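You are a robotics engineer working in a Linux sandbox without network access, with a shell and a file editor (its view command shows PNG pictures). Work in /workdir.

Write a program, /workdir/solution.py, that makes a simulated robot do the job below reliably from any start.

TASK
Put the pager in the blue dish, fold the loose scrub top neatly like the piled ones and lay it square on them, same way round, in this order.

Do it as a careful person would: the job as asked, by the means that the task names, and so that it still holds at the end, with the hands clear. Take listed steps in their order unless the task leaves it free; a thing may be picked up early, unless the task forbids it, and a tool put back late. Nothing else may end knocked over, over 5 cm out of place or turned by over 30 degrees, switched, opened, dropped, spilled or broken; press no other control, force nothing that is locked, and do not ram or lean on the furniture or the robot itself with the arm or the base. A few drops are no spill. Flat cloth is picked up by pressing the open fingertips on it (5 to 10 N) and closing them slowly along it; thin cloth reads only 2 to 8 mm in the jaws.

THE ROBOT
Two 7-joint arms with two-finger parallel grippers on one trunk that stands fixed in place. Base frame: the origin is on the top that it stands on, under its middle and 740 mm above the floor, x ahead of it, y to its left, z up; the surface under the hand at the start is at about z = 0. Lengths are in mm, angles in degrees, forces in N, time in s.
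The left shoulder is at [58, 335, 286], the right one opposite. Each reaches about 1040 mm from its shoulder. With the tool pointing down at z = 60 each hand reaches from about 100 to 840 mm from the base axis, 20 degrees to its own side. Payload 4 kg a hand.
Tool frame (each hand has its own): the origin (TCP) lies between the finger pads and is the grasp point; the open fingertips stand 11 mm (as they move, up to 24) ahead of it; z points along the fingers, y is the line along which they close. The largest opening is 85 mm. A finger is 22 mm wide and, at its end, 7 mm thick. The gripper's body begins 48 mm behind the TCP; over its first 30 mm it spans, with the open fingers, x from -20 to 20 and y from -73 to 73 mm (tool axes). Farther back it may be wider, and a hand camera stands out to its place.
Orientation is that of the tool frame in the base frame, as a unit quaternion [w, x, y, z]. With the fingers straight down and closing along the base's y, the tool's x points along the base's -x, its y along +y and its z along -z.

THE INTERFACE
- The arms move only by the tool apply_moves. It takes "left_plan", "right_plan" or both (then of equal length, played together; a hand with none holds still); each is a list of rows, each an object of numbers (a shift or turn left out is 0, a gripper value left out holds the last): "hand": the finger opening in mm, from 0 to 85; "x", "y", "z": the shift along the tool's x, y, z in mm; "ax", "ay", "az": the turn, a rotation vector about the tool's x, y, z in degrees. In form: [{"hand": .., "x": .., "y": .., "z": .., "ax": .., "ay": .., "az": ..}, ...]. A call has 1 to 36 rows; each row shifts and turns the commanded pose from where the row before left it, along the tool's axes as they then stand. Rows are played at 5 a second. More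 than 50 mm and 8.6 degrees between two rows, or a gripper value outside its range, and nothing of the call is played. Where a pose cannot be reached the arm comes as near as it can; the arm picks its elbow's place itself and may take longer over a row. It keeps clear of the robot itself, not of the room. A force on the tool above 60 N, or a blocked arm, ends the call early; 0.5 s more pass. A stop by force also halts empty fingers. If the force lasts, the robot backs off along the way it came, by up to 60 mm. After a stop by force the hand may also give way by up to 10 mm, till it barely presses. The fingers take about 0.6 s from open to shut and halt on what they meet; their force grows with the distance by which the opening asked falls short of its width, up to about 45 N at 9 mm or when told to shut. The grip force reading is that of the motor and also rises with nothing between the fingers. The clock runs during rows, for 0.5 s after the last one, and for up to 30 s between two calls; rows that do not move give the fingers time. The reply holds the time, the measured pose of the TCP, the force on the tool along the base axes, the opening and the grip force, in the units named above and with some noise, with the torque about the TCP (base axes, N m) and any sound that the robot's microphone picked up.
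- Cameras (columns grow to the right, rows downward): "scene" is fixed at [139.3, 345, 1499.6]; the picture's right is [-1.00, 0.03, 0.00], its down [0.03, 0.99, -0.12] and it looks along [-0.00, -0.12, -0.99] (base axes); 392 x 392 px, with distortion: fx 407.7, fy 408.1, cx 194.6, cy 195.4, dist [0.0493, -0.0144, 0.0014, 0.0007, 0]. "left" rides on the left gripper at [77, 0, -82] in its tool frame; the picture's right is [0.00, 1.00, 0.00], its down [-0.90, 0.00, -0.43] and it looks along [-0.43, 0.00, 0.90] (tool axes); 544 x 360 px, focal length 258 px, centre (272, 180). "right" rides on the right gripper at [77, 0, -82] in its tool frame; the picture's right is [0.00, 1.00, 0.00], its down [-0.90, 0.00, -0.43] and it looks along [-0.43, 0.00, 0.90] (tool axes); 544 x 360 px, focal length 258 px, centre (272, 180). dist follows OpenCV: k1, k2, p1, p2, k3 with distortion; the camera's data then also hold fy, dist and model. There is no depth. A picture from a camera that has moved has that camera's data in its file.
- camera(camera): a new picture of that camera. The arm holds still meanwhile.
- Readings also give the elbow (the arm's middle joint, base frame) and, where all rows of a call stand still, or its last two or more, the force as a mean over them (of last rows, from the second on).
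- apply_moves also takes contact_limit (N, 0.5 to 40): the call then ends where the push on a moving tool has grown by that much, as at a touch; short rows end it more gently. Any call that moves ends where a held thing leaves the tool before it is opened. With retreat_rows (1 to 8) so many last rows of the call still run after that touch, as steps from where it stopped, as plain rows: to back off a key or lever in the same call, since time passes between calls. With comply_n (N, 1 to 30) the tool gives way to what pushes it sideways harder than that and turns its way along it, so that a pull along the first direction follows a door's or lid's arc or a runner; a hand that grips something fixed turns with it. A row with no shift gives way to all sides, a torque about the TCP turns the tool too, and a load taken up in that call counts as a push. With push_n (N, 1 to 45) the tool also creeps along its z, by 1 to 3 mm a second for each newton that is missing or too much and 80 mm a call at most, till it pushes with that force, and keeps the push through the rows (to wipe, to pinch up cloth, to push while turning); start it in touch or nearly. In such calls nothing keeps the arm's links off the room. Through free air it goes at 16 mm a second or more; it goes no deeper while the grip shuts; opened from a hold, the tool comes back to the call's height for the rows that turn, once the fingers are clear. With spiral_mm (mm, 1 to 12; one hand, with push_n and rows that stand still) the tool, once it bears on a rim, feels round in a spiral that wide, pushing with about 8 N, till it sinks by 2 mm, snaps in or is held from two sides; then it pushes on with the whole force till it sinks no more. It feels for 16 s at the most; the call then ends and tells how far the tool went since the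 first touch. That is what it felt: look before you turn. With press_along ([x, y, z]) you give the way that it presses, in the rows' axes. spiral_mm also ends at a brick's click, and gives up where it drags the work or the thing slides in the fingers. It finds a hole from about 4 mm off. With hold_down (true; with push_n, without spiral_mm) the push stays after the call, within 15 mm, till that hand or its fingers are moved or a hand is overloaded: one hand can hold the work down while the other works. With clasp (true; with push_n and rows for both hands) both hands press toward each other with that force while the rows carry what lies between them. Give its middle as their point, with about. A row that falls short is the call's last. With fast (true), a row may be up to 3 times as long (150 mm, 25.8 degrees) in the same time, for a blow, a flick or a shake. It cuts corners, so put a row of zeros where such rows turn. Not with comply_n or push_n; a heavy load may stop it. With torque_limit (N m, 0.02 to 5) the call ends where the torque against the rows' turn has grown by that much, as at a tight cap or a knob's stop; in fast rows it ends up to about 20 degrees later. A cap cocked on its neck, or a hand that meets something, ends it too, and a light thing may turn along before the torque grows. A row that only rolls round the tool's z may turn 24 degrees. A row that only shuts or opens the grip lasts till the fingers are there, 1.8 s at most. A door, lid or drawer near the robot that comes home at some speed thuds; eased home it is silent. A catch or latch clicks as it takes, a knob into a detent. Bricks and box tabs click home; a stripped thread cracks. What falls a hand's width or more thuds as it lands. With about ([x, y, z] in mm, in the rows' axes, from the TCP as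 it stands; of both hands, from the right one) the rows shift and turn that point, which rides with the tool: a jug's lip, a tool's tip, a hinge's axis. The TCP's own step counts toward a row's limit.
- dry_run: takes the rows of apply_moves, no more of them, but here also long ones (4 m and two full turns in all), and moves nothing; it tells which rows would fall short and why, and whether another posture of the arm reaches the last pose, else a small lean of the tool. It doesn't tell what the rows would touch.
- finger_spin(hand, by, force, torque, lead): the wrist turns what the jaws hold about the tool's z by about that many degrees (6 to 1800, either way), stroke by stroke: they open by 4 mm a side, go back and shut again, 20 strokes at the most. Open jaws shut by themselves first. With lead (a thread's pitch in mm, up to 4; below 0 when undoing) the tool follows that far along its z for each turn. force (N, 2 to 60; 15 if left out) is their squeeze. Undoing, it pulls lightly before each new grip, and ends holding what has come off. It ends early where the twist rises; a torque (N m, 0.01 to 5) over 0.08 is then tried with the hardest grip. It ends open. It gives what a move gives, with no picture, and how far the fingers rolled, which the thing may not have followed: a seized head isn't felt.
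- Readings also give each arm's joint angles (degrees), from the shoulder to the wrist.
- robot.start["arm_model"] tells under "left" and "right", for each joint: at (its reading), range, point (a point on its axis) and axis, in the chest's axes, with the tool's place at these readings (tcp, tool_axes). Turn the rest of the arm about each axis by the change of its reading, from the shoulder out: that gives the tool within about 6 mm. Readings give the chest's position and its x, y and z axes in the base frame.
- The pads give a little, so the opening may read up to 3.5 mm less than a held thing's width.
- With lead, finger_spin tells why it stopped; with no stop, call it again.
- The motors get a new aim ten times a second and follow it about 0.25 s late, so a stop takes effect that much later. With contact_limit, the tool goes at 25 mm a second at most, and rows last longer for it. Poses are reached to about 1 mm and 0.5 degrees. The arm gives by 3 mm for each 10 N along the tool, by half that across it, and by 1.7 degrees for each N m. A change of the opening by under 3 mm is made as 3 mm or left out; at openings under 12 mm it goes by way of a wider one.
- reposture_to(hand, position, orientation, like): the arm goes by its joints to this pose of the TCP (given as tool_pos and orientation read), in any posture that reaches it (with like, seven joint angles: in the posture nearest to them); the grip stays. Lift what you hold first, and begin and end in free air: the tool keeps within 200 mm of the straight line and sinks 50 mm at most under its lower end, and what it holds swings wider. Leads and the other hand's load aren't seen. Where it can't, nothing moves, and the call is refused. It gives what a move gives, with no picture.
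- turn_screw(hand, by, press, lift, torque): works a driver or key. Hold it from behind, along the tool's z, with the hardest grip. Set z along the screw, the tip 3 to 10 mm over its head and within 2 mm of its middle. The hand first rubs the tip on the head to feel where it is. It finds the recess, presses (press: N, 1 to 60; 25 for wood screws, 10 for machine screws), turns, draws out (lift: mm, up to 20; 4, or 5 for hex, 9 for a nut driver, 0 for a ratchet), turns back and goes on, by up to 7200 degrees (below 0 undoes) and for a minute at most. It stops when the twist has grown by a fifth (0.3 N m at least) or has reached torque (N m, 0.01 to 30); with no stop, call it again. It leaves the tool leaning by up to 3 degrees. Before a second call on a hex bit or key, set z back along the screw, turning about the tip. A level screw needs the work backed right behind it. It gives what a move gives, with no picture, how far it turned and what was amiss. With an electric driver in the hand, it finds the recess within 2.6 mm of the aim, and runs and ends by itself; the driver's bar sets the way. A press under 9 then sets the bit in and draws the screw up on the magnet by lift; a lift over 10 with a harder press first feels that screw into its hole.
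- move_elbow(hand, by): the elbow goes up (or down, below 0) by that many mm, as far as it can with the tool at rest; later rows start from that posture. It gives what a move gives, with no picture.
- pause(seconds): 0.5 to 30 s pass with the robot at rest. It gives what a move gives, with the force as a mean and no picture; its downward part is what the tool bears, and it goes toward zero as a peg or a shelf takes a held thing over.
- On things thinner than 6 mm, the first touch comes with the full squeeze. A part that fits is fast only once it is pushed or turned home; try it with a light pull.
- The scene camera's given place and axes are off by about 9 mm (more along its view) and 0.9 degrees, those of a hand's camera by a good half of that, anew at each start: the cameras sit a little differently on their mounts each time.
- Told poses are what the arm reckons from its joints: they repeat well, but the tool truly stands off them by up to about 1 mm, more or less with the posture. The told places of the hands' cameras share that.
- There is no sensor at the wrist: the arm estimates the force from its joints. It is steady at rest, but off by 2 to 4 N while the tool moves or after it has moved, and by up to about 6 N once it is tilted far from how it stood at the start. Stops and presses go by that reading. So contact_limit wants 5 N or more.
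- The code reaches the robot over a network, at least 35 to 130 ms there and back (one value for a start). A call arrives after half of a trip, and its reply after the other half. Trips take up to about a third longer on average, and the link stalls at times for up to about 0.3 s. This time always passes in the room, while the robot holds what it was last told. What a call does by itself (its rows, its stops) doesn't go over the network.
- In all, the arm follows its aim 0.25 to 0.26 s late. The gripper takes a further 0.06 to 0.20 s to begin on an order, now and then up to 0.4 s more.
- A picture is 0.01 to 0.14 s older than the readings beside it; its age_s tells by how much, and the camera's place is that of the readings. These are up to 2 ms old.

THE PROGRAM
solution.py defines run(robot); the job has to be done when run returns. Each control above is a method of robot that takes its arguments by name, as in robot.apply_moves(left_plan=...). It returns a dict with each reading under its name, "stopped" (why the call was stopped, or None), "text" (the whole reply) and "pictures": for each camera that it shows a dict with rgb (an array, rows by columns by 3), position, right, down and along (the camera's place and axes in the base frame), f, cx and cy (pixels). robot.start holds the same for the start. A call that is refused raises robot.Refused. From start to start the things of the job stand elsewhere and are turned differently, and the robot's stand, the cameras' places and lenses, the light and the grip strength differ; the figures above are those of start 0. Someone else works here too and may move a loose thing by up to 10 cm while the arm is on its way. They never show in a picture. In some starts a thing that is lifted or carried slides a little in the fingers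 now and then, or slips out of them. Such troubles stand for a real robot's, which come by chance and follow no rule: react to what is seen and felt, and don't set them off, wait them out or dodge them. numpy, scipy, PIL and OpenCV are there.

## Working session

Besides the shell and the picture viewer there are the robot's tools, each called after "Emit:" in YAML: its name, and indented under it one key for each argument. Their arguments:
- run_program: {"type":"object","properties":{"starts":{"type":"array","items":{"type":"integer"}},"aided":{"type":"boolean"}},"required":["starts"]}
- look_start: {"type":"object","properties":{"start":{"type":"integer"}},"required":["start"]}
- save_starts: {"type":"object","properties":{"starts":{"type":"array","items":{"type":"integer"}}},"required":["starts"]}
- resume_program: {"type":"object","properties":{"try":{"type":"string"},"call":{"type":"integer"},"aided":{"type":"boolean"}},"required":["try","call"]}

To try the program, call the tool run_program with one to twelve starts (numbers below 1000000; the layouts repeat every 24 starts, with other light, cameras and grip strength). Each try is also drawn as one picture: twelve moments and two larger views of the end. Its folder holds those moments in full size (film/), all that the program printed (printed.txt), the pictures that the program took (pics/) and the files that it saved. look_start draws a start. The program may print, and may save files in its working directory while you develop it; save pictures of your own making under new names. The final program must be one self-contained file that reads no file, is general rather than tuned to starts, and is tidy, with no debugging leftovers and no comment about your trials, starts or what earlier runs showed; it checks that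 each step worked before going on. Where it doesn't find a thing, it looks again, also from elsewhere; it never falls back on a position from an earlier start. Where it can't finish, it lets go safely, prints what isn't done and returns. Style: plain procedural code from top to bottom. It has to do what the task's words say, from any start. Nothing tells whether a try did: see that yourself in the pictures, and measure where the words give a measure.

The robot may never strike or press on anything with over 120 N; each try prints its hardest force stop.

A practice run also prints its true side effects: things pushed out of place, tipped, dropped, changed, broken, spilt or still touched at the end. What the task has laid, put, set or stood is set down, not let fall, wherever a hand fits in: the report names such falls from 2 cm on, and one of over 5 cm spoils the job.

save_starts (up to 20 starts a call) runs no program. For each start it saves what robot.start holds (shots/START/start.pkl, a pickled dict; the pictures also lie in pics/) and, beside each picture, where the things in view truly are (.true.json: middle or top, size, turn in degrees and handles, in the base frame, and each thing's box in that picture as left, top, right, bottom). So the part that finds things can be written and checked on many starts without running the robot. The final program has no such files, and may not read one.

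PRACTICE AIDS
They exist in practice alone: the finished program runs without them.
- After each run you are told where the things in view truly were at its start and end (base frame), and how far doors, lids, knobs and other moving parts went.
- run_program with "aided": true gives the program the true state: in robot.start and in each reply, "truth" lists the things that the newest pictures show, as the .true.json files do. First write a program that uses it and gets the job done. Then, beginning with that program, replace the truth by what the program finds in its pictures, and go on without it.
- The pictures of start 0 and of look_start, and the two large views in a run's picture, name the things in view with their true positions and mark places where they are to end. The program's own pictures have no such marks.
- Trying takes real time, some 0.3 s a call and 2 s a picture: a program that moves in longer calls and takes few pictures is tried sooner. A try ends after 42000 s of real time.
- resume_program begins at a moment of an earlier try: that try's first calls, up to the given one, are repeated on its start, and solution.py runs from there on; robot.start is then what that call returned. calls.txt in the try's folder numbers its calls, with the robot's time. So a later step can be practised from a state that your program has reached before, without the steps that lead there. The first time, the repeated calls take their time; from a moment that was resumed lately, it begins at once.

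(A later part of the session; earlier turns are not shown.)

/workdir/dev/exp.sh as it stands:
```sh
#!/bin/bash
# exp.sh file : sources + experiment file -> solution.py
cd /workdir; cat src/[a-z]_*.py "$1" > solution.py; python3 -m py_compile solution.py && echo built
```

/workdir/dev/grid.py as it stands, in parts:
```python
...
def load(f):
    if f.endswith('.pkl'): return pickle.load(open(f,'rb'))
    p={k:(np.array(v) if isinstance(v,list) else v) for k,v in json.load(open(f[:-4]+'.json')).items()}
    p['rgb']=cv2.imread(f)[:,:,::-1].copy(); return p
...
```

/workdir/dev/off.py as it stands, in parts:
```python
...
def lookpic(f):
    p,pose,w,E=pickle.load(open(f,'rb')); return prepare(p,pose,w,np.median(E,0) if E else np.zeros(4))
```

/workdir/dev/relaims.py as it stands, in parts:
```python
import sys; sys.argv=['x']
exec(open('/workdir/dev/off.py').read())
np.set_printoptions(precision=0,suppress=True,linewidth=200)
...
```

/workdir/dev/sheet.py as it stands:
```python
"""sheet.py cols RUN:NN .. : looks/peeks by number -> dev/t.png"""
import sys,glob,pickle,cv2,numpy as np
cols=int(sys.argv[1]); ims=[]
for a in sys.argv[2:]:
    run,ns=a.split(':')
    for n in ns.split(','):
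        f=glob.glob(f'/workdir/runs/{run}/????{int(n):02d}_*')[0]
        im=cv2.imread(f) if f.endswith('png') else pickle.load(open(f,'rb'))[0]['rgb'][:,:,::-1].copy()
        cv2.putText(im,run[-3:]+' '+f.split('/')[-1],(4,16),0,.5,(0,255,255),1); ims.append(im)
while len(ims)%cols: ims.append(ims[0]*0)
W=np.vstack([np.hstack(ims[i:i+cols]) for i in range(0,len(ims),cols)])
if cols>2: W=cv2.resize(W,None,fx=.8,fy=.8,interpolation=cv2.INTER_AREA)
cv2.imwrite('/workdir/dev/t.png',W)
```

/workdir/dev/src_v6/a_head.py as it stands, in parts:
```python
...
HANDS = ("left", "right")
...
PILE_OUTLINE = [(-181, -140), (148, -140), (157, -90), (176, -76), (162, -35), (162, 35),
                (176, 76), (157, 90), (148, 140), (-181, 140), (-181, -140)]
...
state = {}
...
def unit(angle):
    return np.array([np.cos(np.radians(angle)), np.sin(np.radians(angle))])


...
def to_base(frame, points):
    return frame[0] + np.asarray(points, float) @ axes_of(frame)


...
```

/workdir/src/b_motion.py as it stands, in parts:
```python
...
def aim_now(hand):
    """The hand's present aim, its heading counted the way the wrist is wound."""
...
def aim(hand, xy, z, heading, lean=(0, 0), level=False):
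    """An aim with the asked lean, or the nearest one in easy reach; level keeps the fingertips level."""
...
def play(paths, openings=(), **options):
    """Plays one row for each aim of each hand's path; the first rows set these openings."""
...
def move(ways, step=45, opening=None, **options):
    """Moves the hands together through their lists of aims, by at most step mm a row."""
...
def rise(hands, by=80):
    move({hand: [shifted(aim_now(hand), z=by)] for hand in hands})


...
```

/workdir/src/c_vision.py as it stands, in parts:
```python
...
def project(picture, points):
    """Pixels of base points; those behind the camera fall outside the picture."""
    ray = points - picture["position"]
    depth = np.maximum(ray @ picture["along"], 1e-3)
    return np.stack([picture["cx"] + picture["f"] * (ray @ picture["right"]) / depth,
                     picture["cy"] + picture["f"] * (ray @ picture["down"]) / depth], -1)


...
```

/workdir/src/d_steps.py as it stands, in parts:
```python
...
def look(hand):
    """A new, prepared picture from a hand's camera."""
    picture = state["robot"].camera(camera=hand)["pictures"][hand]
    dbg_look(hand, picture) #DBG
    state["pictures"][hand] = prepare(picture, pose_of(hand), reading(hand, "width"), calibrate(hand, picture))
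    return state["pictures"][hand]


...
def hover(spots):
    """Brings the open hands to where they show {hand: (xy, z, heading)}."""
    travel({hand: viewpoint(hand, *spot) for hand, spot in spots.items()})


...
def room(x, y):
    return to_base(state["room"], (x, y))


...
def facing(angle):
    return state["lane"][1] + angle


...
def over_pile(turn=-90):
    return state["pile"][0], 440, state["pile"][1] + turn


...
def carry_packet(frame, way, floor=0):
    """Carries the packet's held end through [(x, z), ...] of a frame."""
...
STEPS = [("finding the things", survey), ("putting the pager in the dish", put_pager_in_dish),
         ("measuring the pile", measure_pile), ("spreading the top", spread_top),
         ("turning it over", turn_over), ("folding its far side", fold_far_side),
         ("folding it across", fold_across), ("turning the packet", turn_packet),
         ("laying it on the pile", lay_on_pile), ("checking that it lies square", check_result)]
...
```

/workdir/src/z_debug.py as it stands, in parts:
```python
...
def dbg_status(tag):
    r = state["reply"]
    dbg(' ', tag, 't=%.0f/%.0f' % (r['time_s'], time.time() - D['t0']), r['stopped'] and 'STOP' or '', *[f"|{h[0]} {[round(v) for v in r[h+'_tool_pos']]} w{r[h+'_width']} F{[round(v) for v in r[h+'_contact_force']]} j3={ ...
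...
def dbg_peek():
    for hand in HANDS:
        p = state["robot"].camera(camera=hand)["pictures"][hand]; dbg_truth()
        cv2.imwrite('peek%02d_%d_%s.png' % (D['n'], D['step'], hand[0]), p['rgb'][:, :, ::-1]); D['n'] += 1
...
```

View /workdir/dev/t.png

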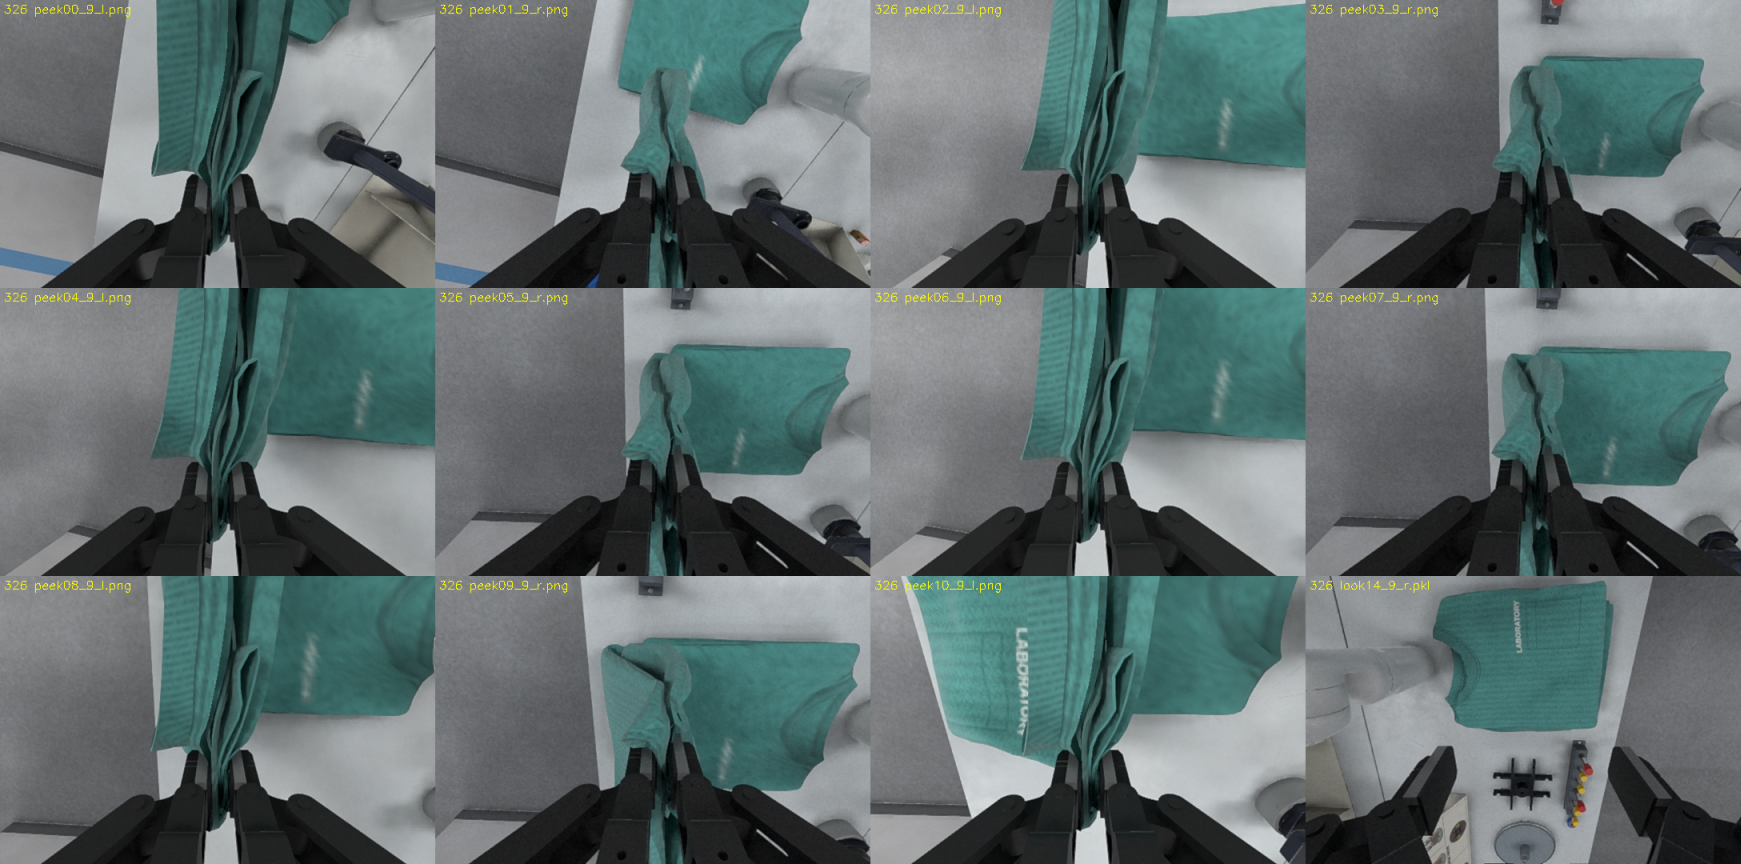

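```bash
cd /workdir; cat > dev/x_326c.py <<'E'
RESUME = ('086_start326', 9)
import json
V = json.load(open('/workdir/dev/v.json'))
def x_step():
    state["pinches"] = {}
    pile = state["pile"] = (np.array([336.5, -323.]), 182.4)
    floor, half, opening, length, inside = V['floor'], 102, 85, 349, 8
    hang = length - inside - opening
    state["grips"] = {"left": (half, 0), "right": (-half, 0)}
    turned = (pile[0], pile[1] + V['turn'])
    fold = (to_base(turned, (V['x'] - length / 2, -4)), turned[1] + 180)
    carry_packet(fold, [(30, hang + 70), (30, hang + 25), (20, hang - 10), (-25, hang - 55)], floor)
    carry_packet(fold, [(-120, hang - 130), (70 - hang, 90), (-hang, 25)], floor)
    dbg_peek()
    direction, stroke, opening = pile[1], V['stroke'], 36
    play({hand: [aim_now(hand)] * V['wait'] for hand in HANDS}, [opening])
    way, starts = unit(direction), {hand: aim_now(hand) for hand in HANDS}
    move({hand: [aim(hand, now[:2] + d * way, now[2] + z, now[3], now[4:] + lean * way) for d, z, lean in stroke] for hand, now in starts.items()}, V['step'])
    dbg_status('stroke')
    rise(HANDS, 85)
    hover({"left": (room(-200, 400), 300, facing(0)), "right": over_pile()}); look("right")
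STEPS[9] = ("x", x_step)
E
echo '{"floor":55,"turn":0,"x":8,"wait":1,"step":15,"stroke":[[44,0,12],[96,-4,24],[131,-12,24]]}' > dev/v.json; dev/exp.sh dev/x_326c.py
```

```text
built
```

Emit:
resume_program:
  try: "086_start326"
  call: 91
  aided: true

```text
start 326: the program ran to its end; ended at 227 s after 10 calls; force stops 0; side effects: none; picture: runs/094_start326/film.png
truly, at the start (base frame, mm): pager middle [136.0, -50.0, 10.0], turned 125.0 degrees; dish top [347.0, 670.0, 4.0], turned 58.0 degrees; teal scrub top middle [326.0, 270.0, 7.0], its own corners (two of the hem, then the upper outer ends) [[574.0, 408.0, 2.0], [377.0, -47.0, 2.0], [393.0, -36.0, 5.0], [277.0, 330.0, 9.0]], the middle of its top edge [511.0, 331.0, 6.0], 49% lying open; blue dish middle [347.0, 670.0, 13.0], turned 58.0 degrees; folded teal scrub top middle [337.0, -324.0, 49.0], turned 92.0 degrees; folded teal scrub top middle [328.0, -322.0, 29.0], turned 93.0 degrees; folded teal scrub top middle [322.0, -326.0, 9.0], turned 90.0 degrees
truly, at the end (base frame, mm): pager middle [349.0, 673.0, 14.0], turned -122.0 degrees; dish top [347.0, 671.0, 4.0], turned 58.0 degrees; teal scrub top middle [343.0, -317.0, 71.0], its own corners (two of the hem, then the upper outer ends) [[215.0, -392.0, 67.0], [201.0, -277.0, 67.0], [294.0, -368.0, 74.0], [304.0, -414.0, 68.0]], the middle of its top edge [175.0, -330.0, 61.0], 28% lying open; folded teal scrub top middle [337.0, -324.0, 49.0], turned 92.0 degrees; folded teal scrub top middle [328.0, -322.0, 29.0], turned 93.0 degrees; folded teal scrub top middle [322.0, -326.0, 9.0], turned 90.0 degrees
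The pager is in the dish and the folded top lies on the pile.
```

```bash
cd /workdir; cut -c1-200 runs/094_start326/log.txt | grep -E "CORN|stroke|SHORT"; echo '{"floor":57,"turn":-1.5,"x":3,"wait":3,"step":9,"stroke":[[44,0,12],[96,-2,24],[131,-10,24]]}' > dev/v.json
```

```text
   CORNERS ((-164 124 73) (-141 -164 61) (92 -146 88) (95 138 77)) neck (66 0) H ((91 67) (96 -53)) 0.24
  stroke t=217/296  |l [120, -225, 90] w35.9 F[0, -1, 2] j3=-19 |r [132, -432, 88] w36.3 F[1, 0, 0] j3=55
   CORNERS ((-157 125 68) (-141 -163 68) (159 -137 52) (157 127 63)) neck (161 0) H ((124 63) (133 -51)) 0.28
```

Emit:
resume_program:
  try: "086_start326"
  call: 91
  aided: true

```text
start 326: the program ran to its end; ended at 229 s after 10 calls; force stops 0; side effects: none; picture: runs/095_start326/film.png
truly, at the start (base frame, mm): pager middle [136.0, -50.0, 10.0], turned 125.0 degrees; dish top [347.0, 670.0, 4.0], turned 58.0 degrees; teal scrub top middle [326.0, 270.0, 7.0], its own corners (two of the hem, then the upper outer ends) [[574.0, 408.0, 2.0], [377.0, -47.0, 2.0], [393.0, -36.0, 5.0], [277.0, 330.0, 9.0]], the middle of its top edge [511.0, 331.0, 6.0], 49% lying open; blue dish middle [347.0, 670.0, 13.0], turned 58.0 degrees; folded teal scrub top middle [337.0, -324.0, 49.0], turned 92.0 degrees; folded teal scrub top middle [328.0, -322.0, 29.0], turned 93.0 degrees; folded teal scrub top middle [322.0, -326.0, 9.0], turned 90.0 degrees
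truly, at the end (base frame, mm): pager middle [349.0, 673.0, 14.0], turned -122.0 degrees; dish top [347.0, 671.0, 4.0], turned 58.0 degrees; teal scrub top middle [347.0, -316.0, 71.0], its own corners (two of the hem, then the upper outer ends) [[218.0, -387.0, 67.0], [206.0, -275.0, 76.0], [294.0, -365.0, 74.0], [300.0, -411.0, 68.0]], the middle of its top edge [178.0, -324.0, 61.0], 29% lying open; folded teal scrub top middle [337.0, -324.0, 49.0], turned 92.0 degrees; folded teal scrub top middle [322.0, -326.0, 9.0], turned 90.0 degrees
The pager is in the dish and the folded top lies on the pile.
```

```bash
cd /workdir; cut -c1-200 runs/095_start326/log.txt | grep -E "CORN|stroke|SHORT"; cat > dev/lastlook.py <<'E'
"""lastlook.py RUN.. : last right picture of debug runs in state9's pile frame (given by env P=x,y,yaw)"""
exec(open('/workdir/dev/off.py').read())
x,y,yaw=map(float,os.environ['P'].split(',')); frame=(np.array([x,y]),yaw+90); ims=[]
for run in sys.argv[1:]:
    p=lookpic(sorted(glob.glob(f'/workdir/runs/{run}/look*_9_r.pkl'))[-1])
    X,Y=np.meshgrid(np.arange(230,-230,-1.),np.arange(195,-195,-1.),indexing='ij'); cells=to_base(frame,np.stack([X,Y],-1))
    px=project(p,np.concatenate([cells,np.full(X.shape+(1,),68.)],-1)).astype('f4')
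    im=cv2.remap(p['rgb'],px[...,0],px[...,1],cv2.INTER_CUBIC).astype('f4'); im=np.clip(im*140/np.median(p['rgb'][...,1][p['cloth']>.5]),0,255).astype('u1')[...,::-1].copy()
    pts=np.array([[195-b,230-a-2.5] for a,b in PILE_OUTLINE]).astype('i4'); cv2.polylines(im,[pts],False,(0,0,255),1)
    cv2.putText(im,run,(4,14),0,.5,(0,255,255),1); ims.append(im)
cv2.imwrite('/workdir/dev/t.png',np.hstack(ims))
E
P=337,-330,92.4 python3 dev/lastlook.py 092_start326 093_start326 094_start326 095_start326
```

```text
   CORNERS ((-167 133 75) (-159 -162 68) (84 -147 89) (95 132 77)) neck (60 -1) H ((88 64) (92 -54)) 0.24
  stroke t=218/276  |l [128, -224, 94] w35.9 F[1, -1, 1] j3=-19 |r [134, -429, 93] w35.9 F[0, -1, 1] j3=57
   CORNERS ((-159 131 73) (-155 -161 77) (156 -140 52) (160 121 61)) neck (158 -5) H ((121 58) (128 -53)) 0.29
```

View /workdir/dev/t.png

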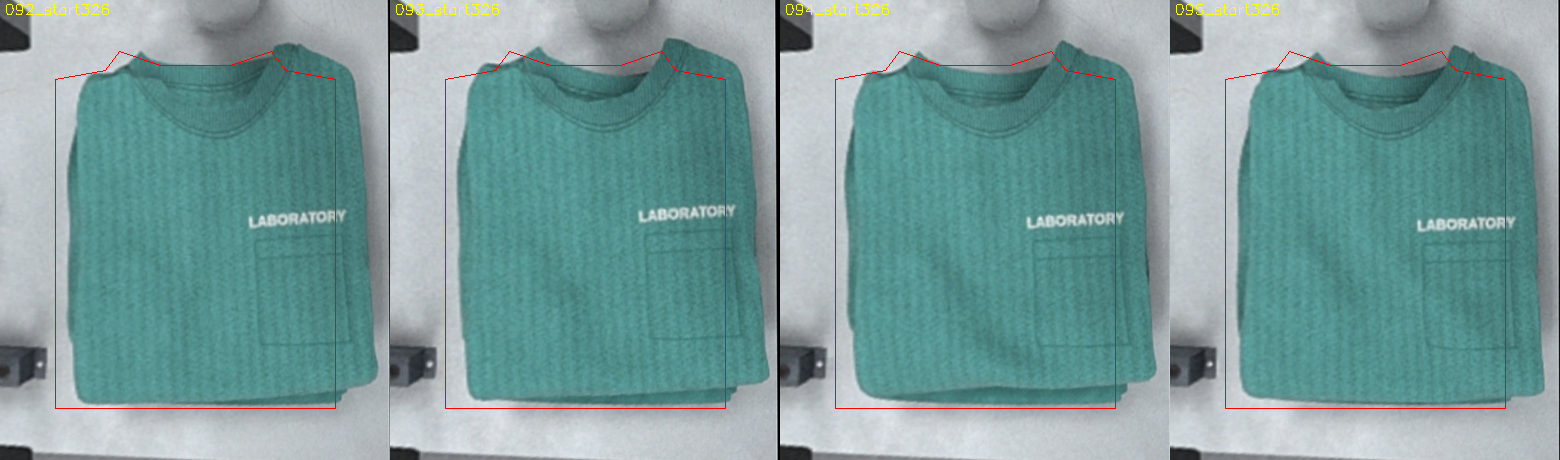

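```bash
cd /workdir; cat > dev/x_326d.py <<'E'
RESUME = ('086_start326', 9)
def x_step():
    print(state["reply"]["text"])
    pile = state["pile"] = (np.array([336.5, -323.]), 182.4)
    dbg_status('resumed'); dbg_peek()
    rise(HANDS, 85); dbg_peek()
    hover({"left": (room(-200, 400), 300, facing(0)), "right": over_pile()}); look("right")
STEPS[9] = ("x", x_step)
E
dev/exp.sh dev/x_326d.py
```

```text
built
```

Emit:
resume_program:
  try: "086_start326"
  call: 95
  aided: true

```text
start 326: the program ran to its end; ended at 224 s after 7 calls; force stops 0; side effects: none; picture: runs/096_start326/film.png
truly, at the start (base frame, mm): pager middle [136.0, -50.0, 10.0], turned 125.0 degrees; dish top [347.0, 670.0, 4.0], turned 58.0 degrees; teal scrub top middle [326.0, 270.0, 7.0], its own corners (two of the hem, then the upper outer ends) [[574.0, 408.0, 2.0], [377.0, -47.0, 2.0], [393.0, -36.0, 5.0], [277.0, 330.0, 9.0]], the middle of its top edge [511.0, 331.0, 6.0], 49% lying open; blue dish middle [347.0, 670.0, 13.0], turned 58.0 degrees; folded teal scrub top middle [337.0, -324.0, 49.0], turned 92.0 degrees; folded teal scrub top middle [328.0, -322.0, 29.0], turned 93.0 degrees; folded teal scrub top middle [322.0, -326.0, 9.0], turned 90.0 degrees
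truly, at the end (base frame, mm): pager middle [349.0, 673.0, 14.0], turned -122.0 degrees; dish top [347.0, 671.0, 4.0], turned 58.0 degrees; teal scrub top middle [330.0, -320.0, 72.0], its own corners (two of the hem, then the upper outer ends) [[211.0, -389.0, 66.0], [201.0, -281.0, 77.0], [272.0, -366.0, 75.0], [277.0, -415.0, 69.0]], the middle of its top edge [172.0, -320.0, 61.0], 28% lying open; folded teal scrub top middle [337.0, -324.0, 49.0], turned 92.0 degrees; folded teal scrub top middle [328.0, -322.0, 29.0], turned 93.0 degrees; folded teal scrub top middle [322.0, -326.0, 9.0], turned 90.0 degrees
time_s: 217.2
left_tool_pos: [120.0, -227.2, 92.8]
left_orientation: [0.149, 0.706, -0.678, -0.142]
left_contact_force: [0.0, -1.3, 1.7]
left_torque: [-0.08, -0.15, 0.12]
left_width: 35.9
left_grip_force: 0.0
left_joint angles: [61.7, 52.0, -18.9, 74.0, -9.4, 61.4, 18.3]
left_elbow: [222.1, 42.1, 545.8]
right_tool_pos: [131.6, -431.9, 92.8]
right_orientation: [0.147, 0.691, -0.666, -0.241]
right_contact_force: [0.6, 0.8, 0.2]
right_torque: [-0.18, 0.1, 0.02]
right_width: 35.9
right_grip_force: 0.2
right_joint angles: [9.0, 37.7, 55.9, 139.5, -16.4, 47.6, -25.3]
right_elbow: [318.9, -297.1, 616.1]
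left joints allow a turn about the tool's z of: [30.0, -220.0]
right joints allow a turn about the tool's z of: [40.0, -340.0]
chest position: [0.0, 0.0, 285.8]
chest axes: [[1.0, 0.0, 0.0], [0.0, 1.0, 0.0], [0.0, 0.0, 1.0]]
The pager is in the dish and the folded top lies on the pile.
```

```bash
cd /workdir; cut -c1-200 runs/096_start326/log.txt | grep -E "CORN|resumed|SHORT"; python3 dev/sheet.py 3 096_start326:0,1,2,3,4
```

```text
  resumed t=217/231  |l [120, -227, 93] w35.9 F[0, -1, 2] j3=-19 |r [132, -432, 93] w35.9 F[1, 1, 0] j3=56
   CORNERS ((-150 127 79) (-130 -152 79) (167 -135 58) (187 114 46)) neck (164 -9) H ((128 60) (133 -47)) 0.28
```

View /workdir/dev/t.png

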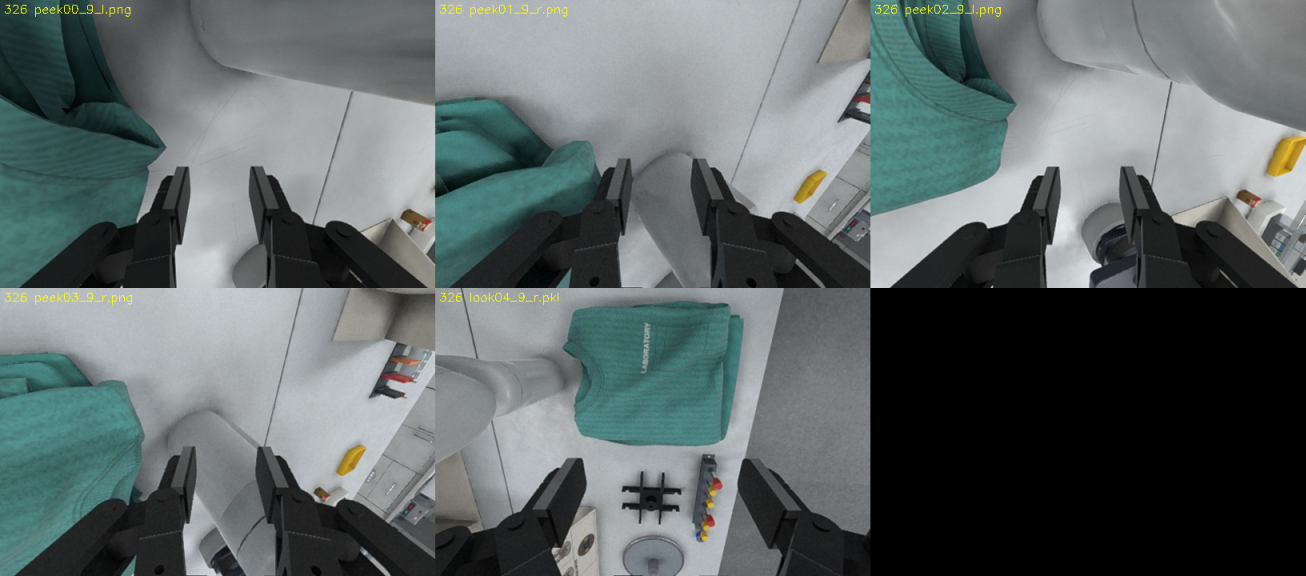

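```bash
cd /workdir; cat > dev/x_326e.py <<'E'
RESUME = ('086_start326', 9)
import json
V = json.load(open('/workdir/dev/v.json'))
def x_step():
    pile = state["pile"] = (np.array([336.5, -323.]), 182.4)
    direction, stroke, opening = pile[1], V['stroke'], 36
    dbg_status('resumed')
    way, starts = unit(direction), {hand: aim_now(hand) for hand in HANDS}
    move({hand: [aim(hand, now[:2] + d * way, now[2] + z, now[3], now[4:] + lean * way) for d, z, lean in stroke] for hand, now in starts.items()}, V['step'])
    dbg_status('stroke')
    rise(HANDS, 85)
    hover({"left": (room(-200, 400), 300, facing(0)), "right": over_pile()}); look("right")
STEPS[9] = ("x", x_step)
E
echo '{"step":15,"stroke":[[44,0,12],[96,-4,24],[131,-12,24]]}' > dev/v.json; dev/exp.sh dev/x_326e.py
```

```text
built
```

Emit:
resume_program:
  try: "086_start326"
  call: 94
  aided: true

```text
start 326: the program ran to its end; ended at 228 s after 5 calls; force stops 0; side effects: none; picture: runs/097_start326/film.png
truly, at the start (base frame, mm): pager middle [136.0, -50.0, 10.0], turned 125.0 degrees; dish top [347.0, 670.0, 4.0], turned 58.0 degrees; teal scrub top middle [326.0, 270.0, 7.0], its own corners (two of the hem, then the upper outer ends) [[574.0, 408.0, 2.0], [377.0, -47.0, 2.0], [393.0, -36.0, 5.0], [277.0, 330.0, 9.0]], the middle of its top edge [511.0, 331.0, 6.0], 49% lying open; blue dish middle [347.0, 670.0, 13.0], turned 58.0 degrees; folded teal scrub top middle [337.0, -324.0, 49.0], turned 92.0 degrees; folded teal scrub top middle [328.0, -322.0, 29.0], turned 93.0 degrees; folded teal scrub top middle [322.0, -326.0, 9.0], turned 90.0 degrees
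truly, at the end (base frame, mm): pager middle [349.0, 673.0, 14.0], turned -122.0 degrees; dish top [347.0, 671.0, 4.0], turned 58.0 degrees; teal scrub top middle [314.0, -324.0, 74.0], its own corners (two of the hem, then the upper outer ends) [[210.0, -389.0, 67.0], [199.0, -281.0, 76.0], [248.0, -363.0, 78.0], [255.0, -419.0, 72.0]], the middle of its top edge [154.0, -322.0, 61.0], 27% lying open; folded teal scrub top middle [337.0, -324.0, 49.0], turned 92.0 degrees; folded teal scrub top middle [328.0, -322.0, 29.0], turned 93.0 degrees
The pager is in the dish and the folded top lies on the pile.
```

```bash
cd /workdir; cut -c1-200 runs/097_start326/log.txt | grep -E "CORN|stroke|SHORT|resumed"; echo '{"step":15,"stroke":[[44,0,12],[96,-4,24],[125,-2,24]]}' > dev/v.json
```

```text
  resumed t=214/208  |l [242, -222, 106] w35.9 F[-1, 1, 0] j3=-7 |r [252, -425, 107] w35.9 F[-1, 0, 0] j3=56
  stroke t=217/264  |l [118, -228, 93] w35.9 F[0, 0, 1] j3=-19 |r [130, -431, 92] w36.3 F[2, 1, 1] j3=56
   CORNERS ((-127 128 82) (-94 -152 81) (175 -133 59) (197 114 46)) neck (182 -8) H ((129 60) (135 -47)) 0.27
```

Emit:
resume_program:
  try: "086_start326"
  call: 94
  aided: true

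```text
start 326: the program ran to its end; ended at 228 s after 5 calls; force stops 0; side effects: none; picture: runs/098_start326/film.png
truly, at the start (base frame, mm): pager middle [136.0, -50.0, 10.0], turned 125.0 degrees; dish top [347.0, 670.0, 4.0], turned 58.0 degrees; teal scrub top middle [326.0, 270.0, 7.0], its own corners (two of the hem, then the upper outer ends) [[574.0, 408.0, 2.0], [377.0, -47.0, 2.0], [393.0, -36.0, 5.0], [277.0, 330.0, 9.0]], the middle of its top edge [511.0, 331.0, 6.0], 49% lying open; blue dish middle [347.0, 670.0, 13.0], turned 58.0 degrees; folded teal scrub top middle [337.0, -324.0, 49.0], turned 92.0 degrees; folded teal scrub top middle [328.0, -322.0, 29.0], turned 93.0 degrees; folded teal scrub top middle [322.0, -326.0, 9.0], turned 90.0 degrees
truly, at the end (base frame, mm): pager middle [349.0, 673.0, 14.0], turned -122.0 degrees; dish top [347.0, 671.0, 4.0], turned 58.0 degrees; teal scrub top middle [321.0, -323.0, 74.0], its own corners (two of the hem, then the upper outer ends) [[210.0, -389.0, 67.0], [200.0, -280.0, 77.0], [259.0, -363.0, 78.0], [261.0, -416.0, 70.0]], the middle of its top edge [161.0, -321.0, 61.0], 27% lying open; folded teal scrub top middle [337.0, -324.0, 49.0], turned 92.0 degrees; folded teal scrub top middle [328.0, -322.0, 29.0], turned 93.0 degrees; folded teal scrub top middle [322.0, -326.0, 9.0], turned 90.0 degrees
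The pager is in the dish and the folded top lies on the pile.
```

```bash
cd /workdir; cut -c1-200 runs/098_start326/log.txt | grep -E "CORN|stroke|SHORT"; echo '{"step":8,"stroke":[[44,0,12],[96,-4,24],[131,-12,24]]}' > dev/v.json
```

```text
  stroke t=216/277  |l [125, -228, 103] w35.9 F[0, 0, 2] j3=-19 |r [135, -430, 102] w35.9 F[1, 0, 0] j3=59
   CORNERS ((-137 127 84) (-118 -143 100) (173 -134 62) (188 118 55)) neck (175 -9) H ((129 60) (134 -48)) 0.27
```

Emit:
resume_program:
  try: "086_start326"
  call: 94
  aided: true

```text
start 326: the program ran to its end; ended at 229 s after 5 calls; force stops 0; side effects: none; picture: runs/099_start326/film.png
truly, at the start (base frame, mm): pager middle [136.0, -50.0, 10.0], turned 125.0 degrees; dish top [347.0, 670.0, 4.0], turned 58.0 degrees; teal scrub top middle [326.0, 270.0, 7.0], its own corners (two of the hem, then the upper outer ends) [[574.0, 408.0, 2.0], [377.0, -47.0, 2.0], [393.0, -36.0, 5.0], [277.0, 330.0, 9.0]], the middle of its top edge [511.0, 331.0, 6.0], 49% lying open; blue dish middle [347.0, 670.0, 13.0], turned 58.0 degrees; folded teal scrub top middle [337.0, -324.0, 49.0], turned 92.0 degrees; folded teal scrub top middle [328.0, -322.0, 29.0], turned 93.0 degrees; folded teal scrub top middle [322.0, -326.0, 9.0], turned 90.0 degrees
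truly, at the end (base frame, mm): pager middle [349.0, 673.0, 14.0], turned -122.0 degrees; dish top [347.0, 671.0, 4.0], turned 58.0 degrees; teal scrub top middle [341.0, -317.0, 71.0], its own corners (two of the hem, then the upper outer ends) [[211.0, -388.0, 66.0], [199.0, -280.0, 73.0], [292.0, -365.0, 74.0], [299.0, -412.0, 68.0]], the middle of its top edge [177.0, -323.0, 61.0], 28% lying open; folded teal scrub top middle [337.0, -324.0, 49.0], turned 92.0 degrees; folded teal scrub top middle [328.0, -322.0, 29.0], turned 93.0 degrees; folded teal scrub top middle [322.0, -326.0, 9.0], turned 90.0 degrees
The pager is in the dish and the folded top lies on the pile.
```

```bash
cd /workdir; cut -c1-200 runs/099_start326/log.txt | grep -E "CORN|stroke|SHORT"; P=337,-311,92.4 python3 dev/lastlook.py 096_start326 097_start326 098_start326 099_start326
```

```text
  stroke t=218/267  |l [118, -227, 93] w35.9 F[0, -1, 1] j3=-19 |r [130, -432, 92] w35.9 F[1, -1, 2] j3=55
   CORNERS ((-165 126 75) (-137 -160 69) (170 -132 68) (161 122 59)) neck (159 -6) H ((128 59) (135 -48)) 0.28
```

View /workdir/dev/t.png

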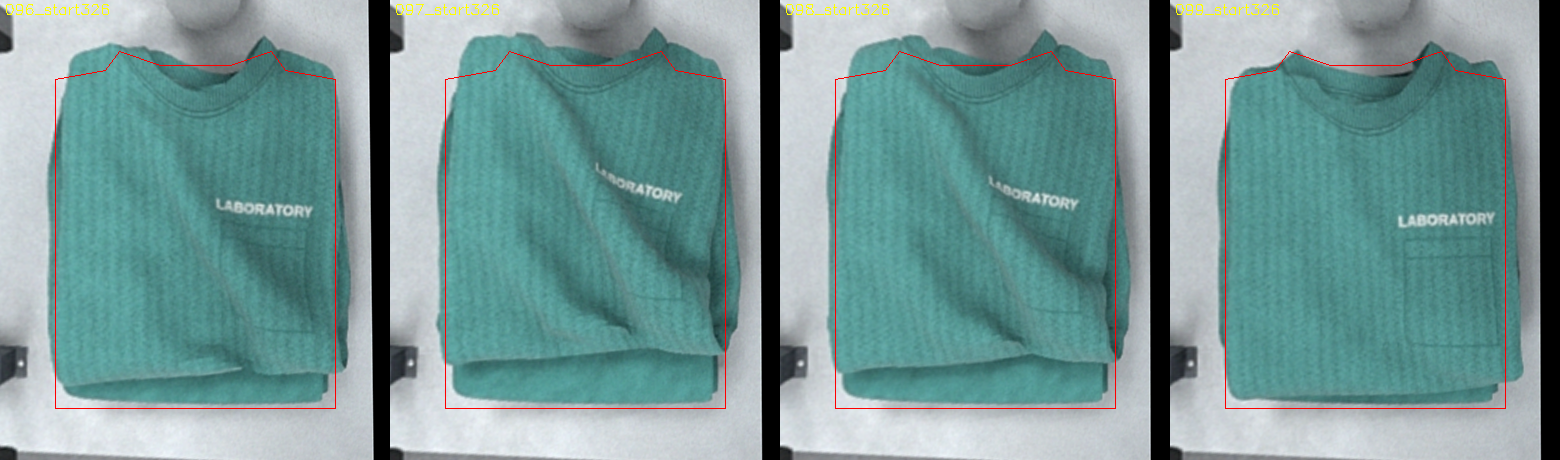

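```bash
cd /workdir; echo '{"step":6,"stroke":[[44,0,12],[96,-4,24],[131,-12,24]]}' > dev/v.json
```

```text
(no output)
```

Emit:
resume_program:
  try: "086_start326"
  call: 94
  aided: true

```text
start 326: the program ran to its end; ended at 230 s after 5 calls; force stops 0; side effects: none; picture: runs/100_start326/film.png
truly, at the start (base frame, mm): pager middle [136.0, -50.0, 10.0], turned 125.0 degrees; dish top [347.0, 670.0, 4.0], turned 58.0 degrees; teal scrub top middle [326.0, 270.0, 7.0], its own corners (two of the hem, then the upper outer ends) [[574.0, 408.0, 2.0], [377.0, -47.0, 2.0], [393.0, -36.0, 5.0], [277.0, 330.0, 9.0]], the middle of its top edge [511.0, 331.0, 6.0], 49% lying open; blue dish middle [347.0, 670.0, 13.0], turned 58.0 degrees; folded teal scrub top middle [337.0, -324.0, 49.0], turned 92.0 degrees; folded teal scrub top middle [328.0, -322.0, 29.0], turned 93.0 degrees; folded teal scrub top middle [322.0, -326.0, 9.0], turned 90.0 degrees
truly, at the end (base frame, mm): pager middle [349.0, 673.0, 14.0], turned -122.0 degrees; dish top [347.0, 671.0, 4.0], turned 58.0 degrees; teal scrub top middle [314.0, -324.0, 74.0], its own corners (two of the hem, then the upper outer ends) [[209.0, -389.0, 67.0], [199.0, -281.0, 76.0], [248.0, -361.0, 79.0], [251.0, -416.0, 72.0]], the middle of its top edge [153.0, -324.0, 61.0], 27% lying open; folded teal scrub top middle [337.0, -324.0, 49.0], turned 92.0 degrees; folded teal scrub top middle [328.0, -322.0, 29.0], turned 93.0 degrees
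The pager is in the dish and the folded top lies on the pile.
```

```bash
cd /workdir; cut -c1-200 runs/100_start326/log.txt | grep -E "CORN|stroke|SHORT"; echo '{"step":9,"stroke":[[44,3,12],[96,-3,24],[131,-11,24]]}' > dev/v.json
```

```text
  stroke t=219/342  |l [118, -228, 93] w35.9 F[1, 0, 1] j3=-19 |r [131, -431, 92] w36.3 F[1, 1, 0] j3=56
   CORNERS ((-128 128 79) (-94 -153 80) (174 -134 55) (194 114 46)) neck (183 -6) H ((130 60) (135 -47)) 0.27
```

Emit:
resume_program:
  try: "086_start326"
  call: 94
  aided: true

```text
start 326: the program ran to its end; ended at 224 s after 4 calls; force stops 0; side effects: none; picture: runs/101_start326/film.png
truly, at the start (base frame, mm): pager middle [136.0, -50.0, 10.0], turned 125.0 degrees; dish top [347.0, 670.0, 4.0], turned 58.0 degrees; teal scrub top middle [326.0, 270.0, 7.0], its own corners (two of the hem, then the upper outer ends) [[574.0, 408.0, 2.0], [377.0, -47.0, 2.0], [393.0, -36.0, 5.0], [277.0, 330.0, 9.0]], the middle of its top edge [511.0, 331.0, 6.0], 49% lying open; blue dish middle [347.0, 670.0, 13.0], turned 58.0 degrees; folded teal scrub top middle [337.0, -324.0, 49.0], turned 92.0 degrees; folded teal scrub top middle [328.0, -322.0, 29.0], turned 93.0 degrees; folded teal scrub top middle [322.0, -326.0, 9.0], turned 90.0 degrees
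truly, at the end (base frame, mm): pager middle [349.0, 673.0, 14.0], turned -122.0 degrees; dish top [347.0, 671.0, 4.0], turned 58.0 degrees; teal scrub top middle [343.0, -317.0, 71.0], its own corners (two of the hem, then the upper outer ends) [[212.0, -389.0, 67.0], [200.0, -279.0, 74.0], [295.0, -366.0, 74.0], [300.0, -412.0, 68.0]], the middle of its top edge [180.0, -325.0, 61.0], 28% lying open; folded teal scrub top middle [337.0, -324.0, 49.0], turned 92.0 degrees; folded teal scrub top middle [328.0, -322.0, 29.0], turned 93.0 degrees; folded teal scrub top middle [322.0, -326.0, 9.0], turned 90.0 degrees
The pager is in the dish and the folded top lies on the pile.
```

```bash
cd /workdir; cut -c1-200 runs/101_start326/log.txt | grep -E "CORN|stroke|SHORT"; P=337,-311,92.4 python3 dev/lastlook.py 099_start326 100_start326 101_start326
```

```text
  stroke t=217/276  |l [118, -227, 95] w35.9 F[0, 0, 0] j3=-19 |r [130, -431, 93] w35.9 F[2, -1, 1] j3=56
   CORNERS ((-168 125 72) (-138 -161 67) (162 -137 58) (159 125 63)) neck (156 -4) H ((127 60) (134 -49)) 0.28
```

View /workdir/dev/t.png

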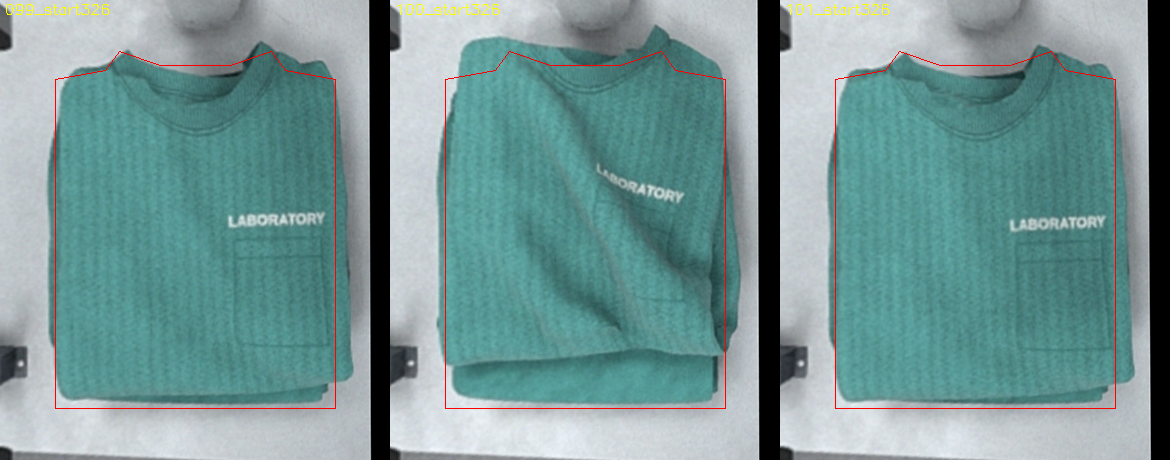

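```bash
cd /workdir; cat > dev/x_326f.py <<'E'
RESUME = ('086_start326', 9)
def x_step():
    pile = state["pile"] = (np.array([336.5, -323.]), 182.4)
    dbg_peek()
    way, starts = unit(pile[1]), {hand: aim_now(hand) for hand in HANDS}
    for d, z, lean in [(22, 0, 6), (44, 0, 12), (70, -2, 18), (96, -4, 24)]:
        move({hand: [aim(hand, now[:2] + d * way, now[2] + z, now[3], now[4:] + lean * way)] for hand, now in starts.items()}, 15)
        dbg_status('stroke'); dbg_peek()
STEPS[9] = ("x", x_step)
E
dev/exp.sh dev/x_326f.py
```

```text
built
```

Emit:
resume_program:
  try: "086_start326"
  call: 94
  aided: true

```text
start 326: the program ran to its end; ended at 218 s after 14 calls; force stops 0; side effects: st top is still touched; picture: runs/102_start326/film.png
truly, at the start (base frame, mm): pager middle [136.0, -50.0, 10.0], turned 125.0 degrees; dish top [347.0, 670.0, 4.0], turned 58.0 degrees; teal scrub top middle [326.0, 270.0, 7.0], its own corners (two of the hem, then the upper outer ends) [[574.0, 408.0, 2.0], [377.0, -47.0, 2.0], [393.0, -36.0, 5.0], [277.0, 330.0, 9.0]], the middle of its top edge [511.0, 331.0, 6.0], 49% lying open; blue dish middle [347.0, 670.0, 13.0], turned 58.0 degrees; folded teal scrub top middle [337.0, -324.0, 49.0], turned 92.0 degrees; folded teal scrub top middle [328.0, -322.0, 29.0], turned 93.0 degrees; folded teal scrub top middle [322.0, -326.0, 9.0], turned 90.0 degrees
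truly, at the end (base frame, mm): pager middle [349.0, 673.0, 14.0], turned -122.0 degrees; dish top [347.0, 671.0, 4.0], turned 58.0 degrees; teal scrub top middle [340.0, -317.0, 71.0], its own corners (two of the hem, then the upper outer ends) [[211.0, -388.0, 66.0], [199.0, -280.0, 74.0], [293.0, -366.0, 73.0], [298.0, -412.0, 68.0]], the middle of its top edge [177.0, -321.0, 61.0], 28% lying open; folded teal scrub top middle [337.0, -324.0, 49.0], turned 92.0 degrees; folded teal scrub top middle [328.0, -322.0, 29.0], turned 93.0 degrees; folded teal scrub top middle [322.0, -326.0, 9.0], turned 90.0 degrees; rotor cross middle [342.0, -670.0, 23.0], turned 90.0 degrees
The pager is in the dish and the folded top lies on the pile.
```

```bash
cd /workdir; cut -c1-200 runs/102_start326/log.txt | grep -E "CORN|stroke|SHORT"; python3 dev/sheet.py 4 102_start326:1,3,5,7,9,0,2,4
```

```text
   CORNERS ((-173 126 66) (-149 -155 74) (98 -141 87) (120 125 87)) neck (69 -1) H ((112 61) (107 -49)) 0.25
  stroke t=215/290  |l [221, -223, 106] w35.9 F[1, 0, 0] j3=-11 |r [232, -426, 106] w35.9 F[2, 0, 1] j3=59
   CORNERS ((-173 126 66) (-148 -155 74) (127 -130 99) (129 130 67)) neck (90 0) H ((125 61) (125 -49)) 0.26
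  stroke t=216/328  |l [202, -223, 105] w35.9 F[0, 1, 1] j3=-14 |r [212, -426, 108] w36.3 F[2, 0, 0] j3=59
   CORNERS ((-170 126 70) (-147 -154 78) (146 -136 69) (150 114 84)) neck (157 -7) H ((127 60) (133 -49)) 0.28
  stroke t=217/362  |l [178, -225, 103] w35.9 F[1, 0, 1] j3=-17 |r [188, -429, 104] w35.9 F[3, -1, 1] j3=59
   CORNERS ((-164 125 76) (-138 -159 69) (167 -132 74) (164 117 65)) neck (158 -8) H ((128 59) (134 -48)) 0.28
   CORNERS ((-164 125 76) (-138 -159 70) (167 -132 74) (164 117 65)) neck (158 -8) H ((128 59) (134 -48)) 0.28
  stroke t=218/392  |l [154, -225, 100] w35.9 F[2, 0, 1] j3=-20 |r [164, -428, 100] w35.9 F[1, -2, 0] j3=59
   CORNERS ((-162 125 77) (-138 -159 70) (160 -136 66) (164 118 57)) neck (159 -8) H ((128 59) (135 -48)) 0.28
```

View /workdir/dev/t.png

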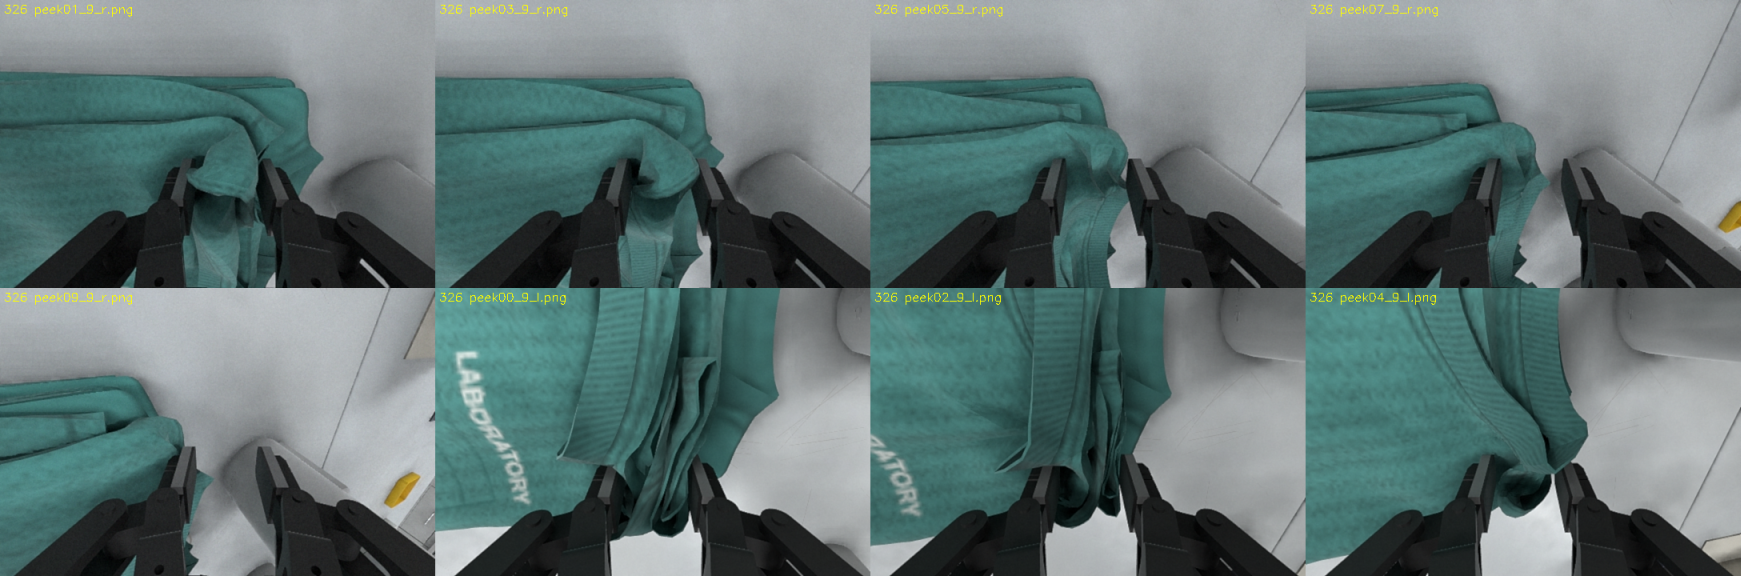

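```bash
cd /workdir; echo '{"step":15,"stroke":[[44,0,12],[85,-3,24],[100,-8,24]]}' > dev/v.json; dev/exp.sh dev/x_326e.py
```

```text
built
```

Emit:
resume_program:
  try: "086_start326"
  call: 94
  aided: true

```text
start 326: the program ran to its end; ended at 228 s after 5 calls; force stops 0; side effects: none; picture: runs/103_start326/film.png
truly, at the start (base frame, mm): pager middle [136.0, -50.0, 10.0], turned 125.0 degrees; dish top [347.0, 670.0, 4.0], turned 58.0 degrees; teal scrub top middle [326.0, 270.0, 7.0], its own corners (two of the hem, then the upper outer ends) [[574.0, 408.0, 2.0], [377.0, -47.0, 2.0], [393.0, -36.0, 5.0], [277.0, 330.0, 9.0]], the middle of its top edge [511.0, 331.0, 6.0], 49% lying open; blue dish middle [347.0, 670.0, 13.0], turned 58.0 degrees; folded teal scrub top middle [337.0, -324.0, 49.0], turned 92.0 degrees; folded teal scrub top middle [328.0, -322.0, 29.0], turned 93.0 degrees; folded teal scrub top middle [322.0, -326.0, 9.0], turned 90.0 degrees
truly, at the end (base frame, mm): pager middle [349.0, 673.0, 14.0], turned -122.0 degrees; dish top [347.0, 671.0, 4.0], turned 58.0 degrees; teal scrub top middle [339.0, -318.0, 71.0], its own corners (two of the hem, then the upper outer ends) [[211.0, -389.0, 66.0], [199.0, -280.0, 74.0], [288.0, -366.0, 73.0], [294.0, -413.0, 68.0]], the middle of its top edge [177.0, -323.0, 61.0], 28% lying open; folded teal scrub top middle [337.0, -324.0, 49.0], turned 92.0 degrees; folded teal scrub top middle [328.0, -322.0, 29.0], turned 93.0 degrees; folded teal scrub top middle [322.0, -326.0, 9.0], turned 90.0 degrees
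The pager is in the dish and the folded top lies on the pile.
```

```bash
cd /workdir; cut -c1-200 runs/103_start326/log.txt | grep -E "CORN|stroke|SHORT";  echo '{"step":15,"stroke":[[44,3,12],[85,-2,24],[103,-8,24]]}' > dev/v.json
```

```text
  stroke t=216/353  |l [150, -226, 97] w35.9 F[1, 1, 0] j3=-20 |r [160, -429, 97] w36.3 F[2, 0, 1] j3=58
   CORNERS ((-162 125 78) (-138 -158 71) (169 -133 63) (168 123 61)) neck (159 -6) H ((128 60) (135 -48)) 0.28
```

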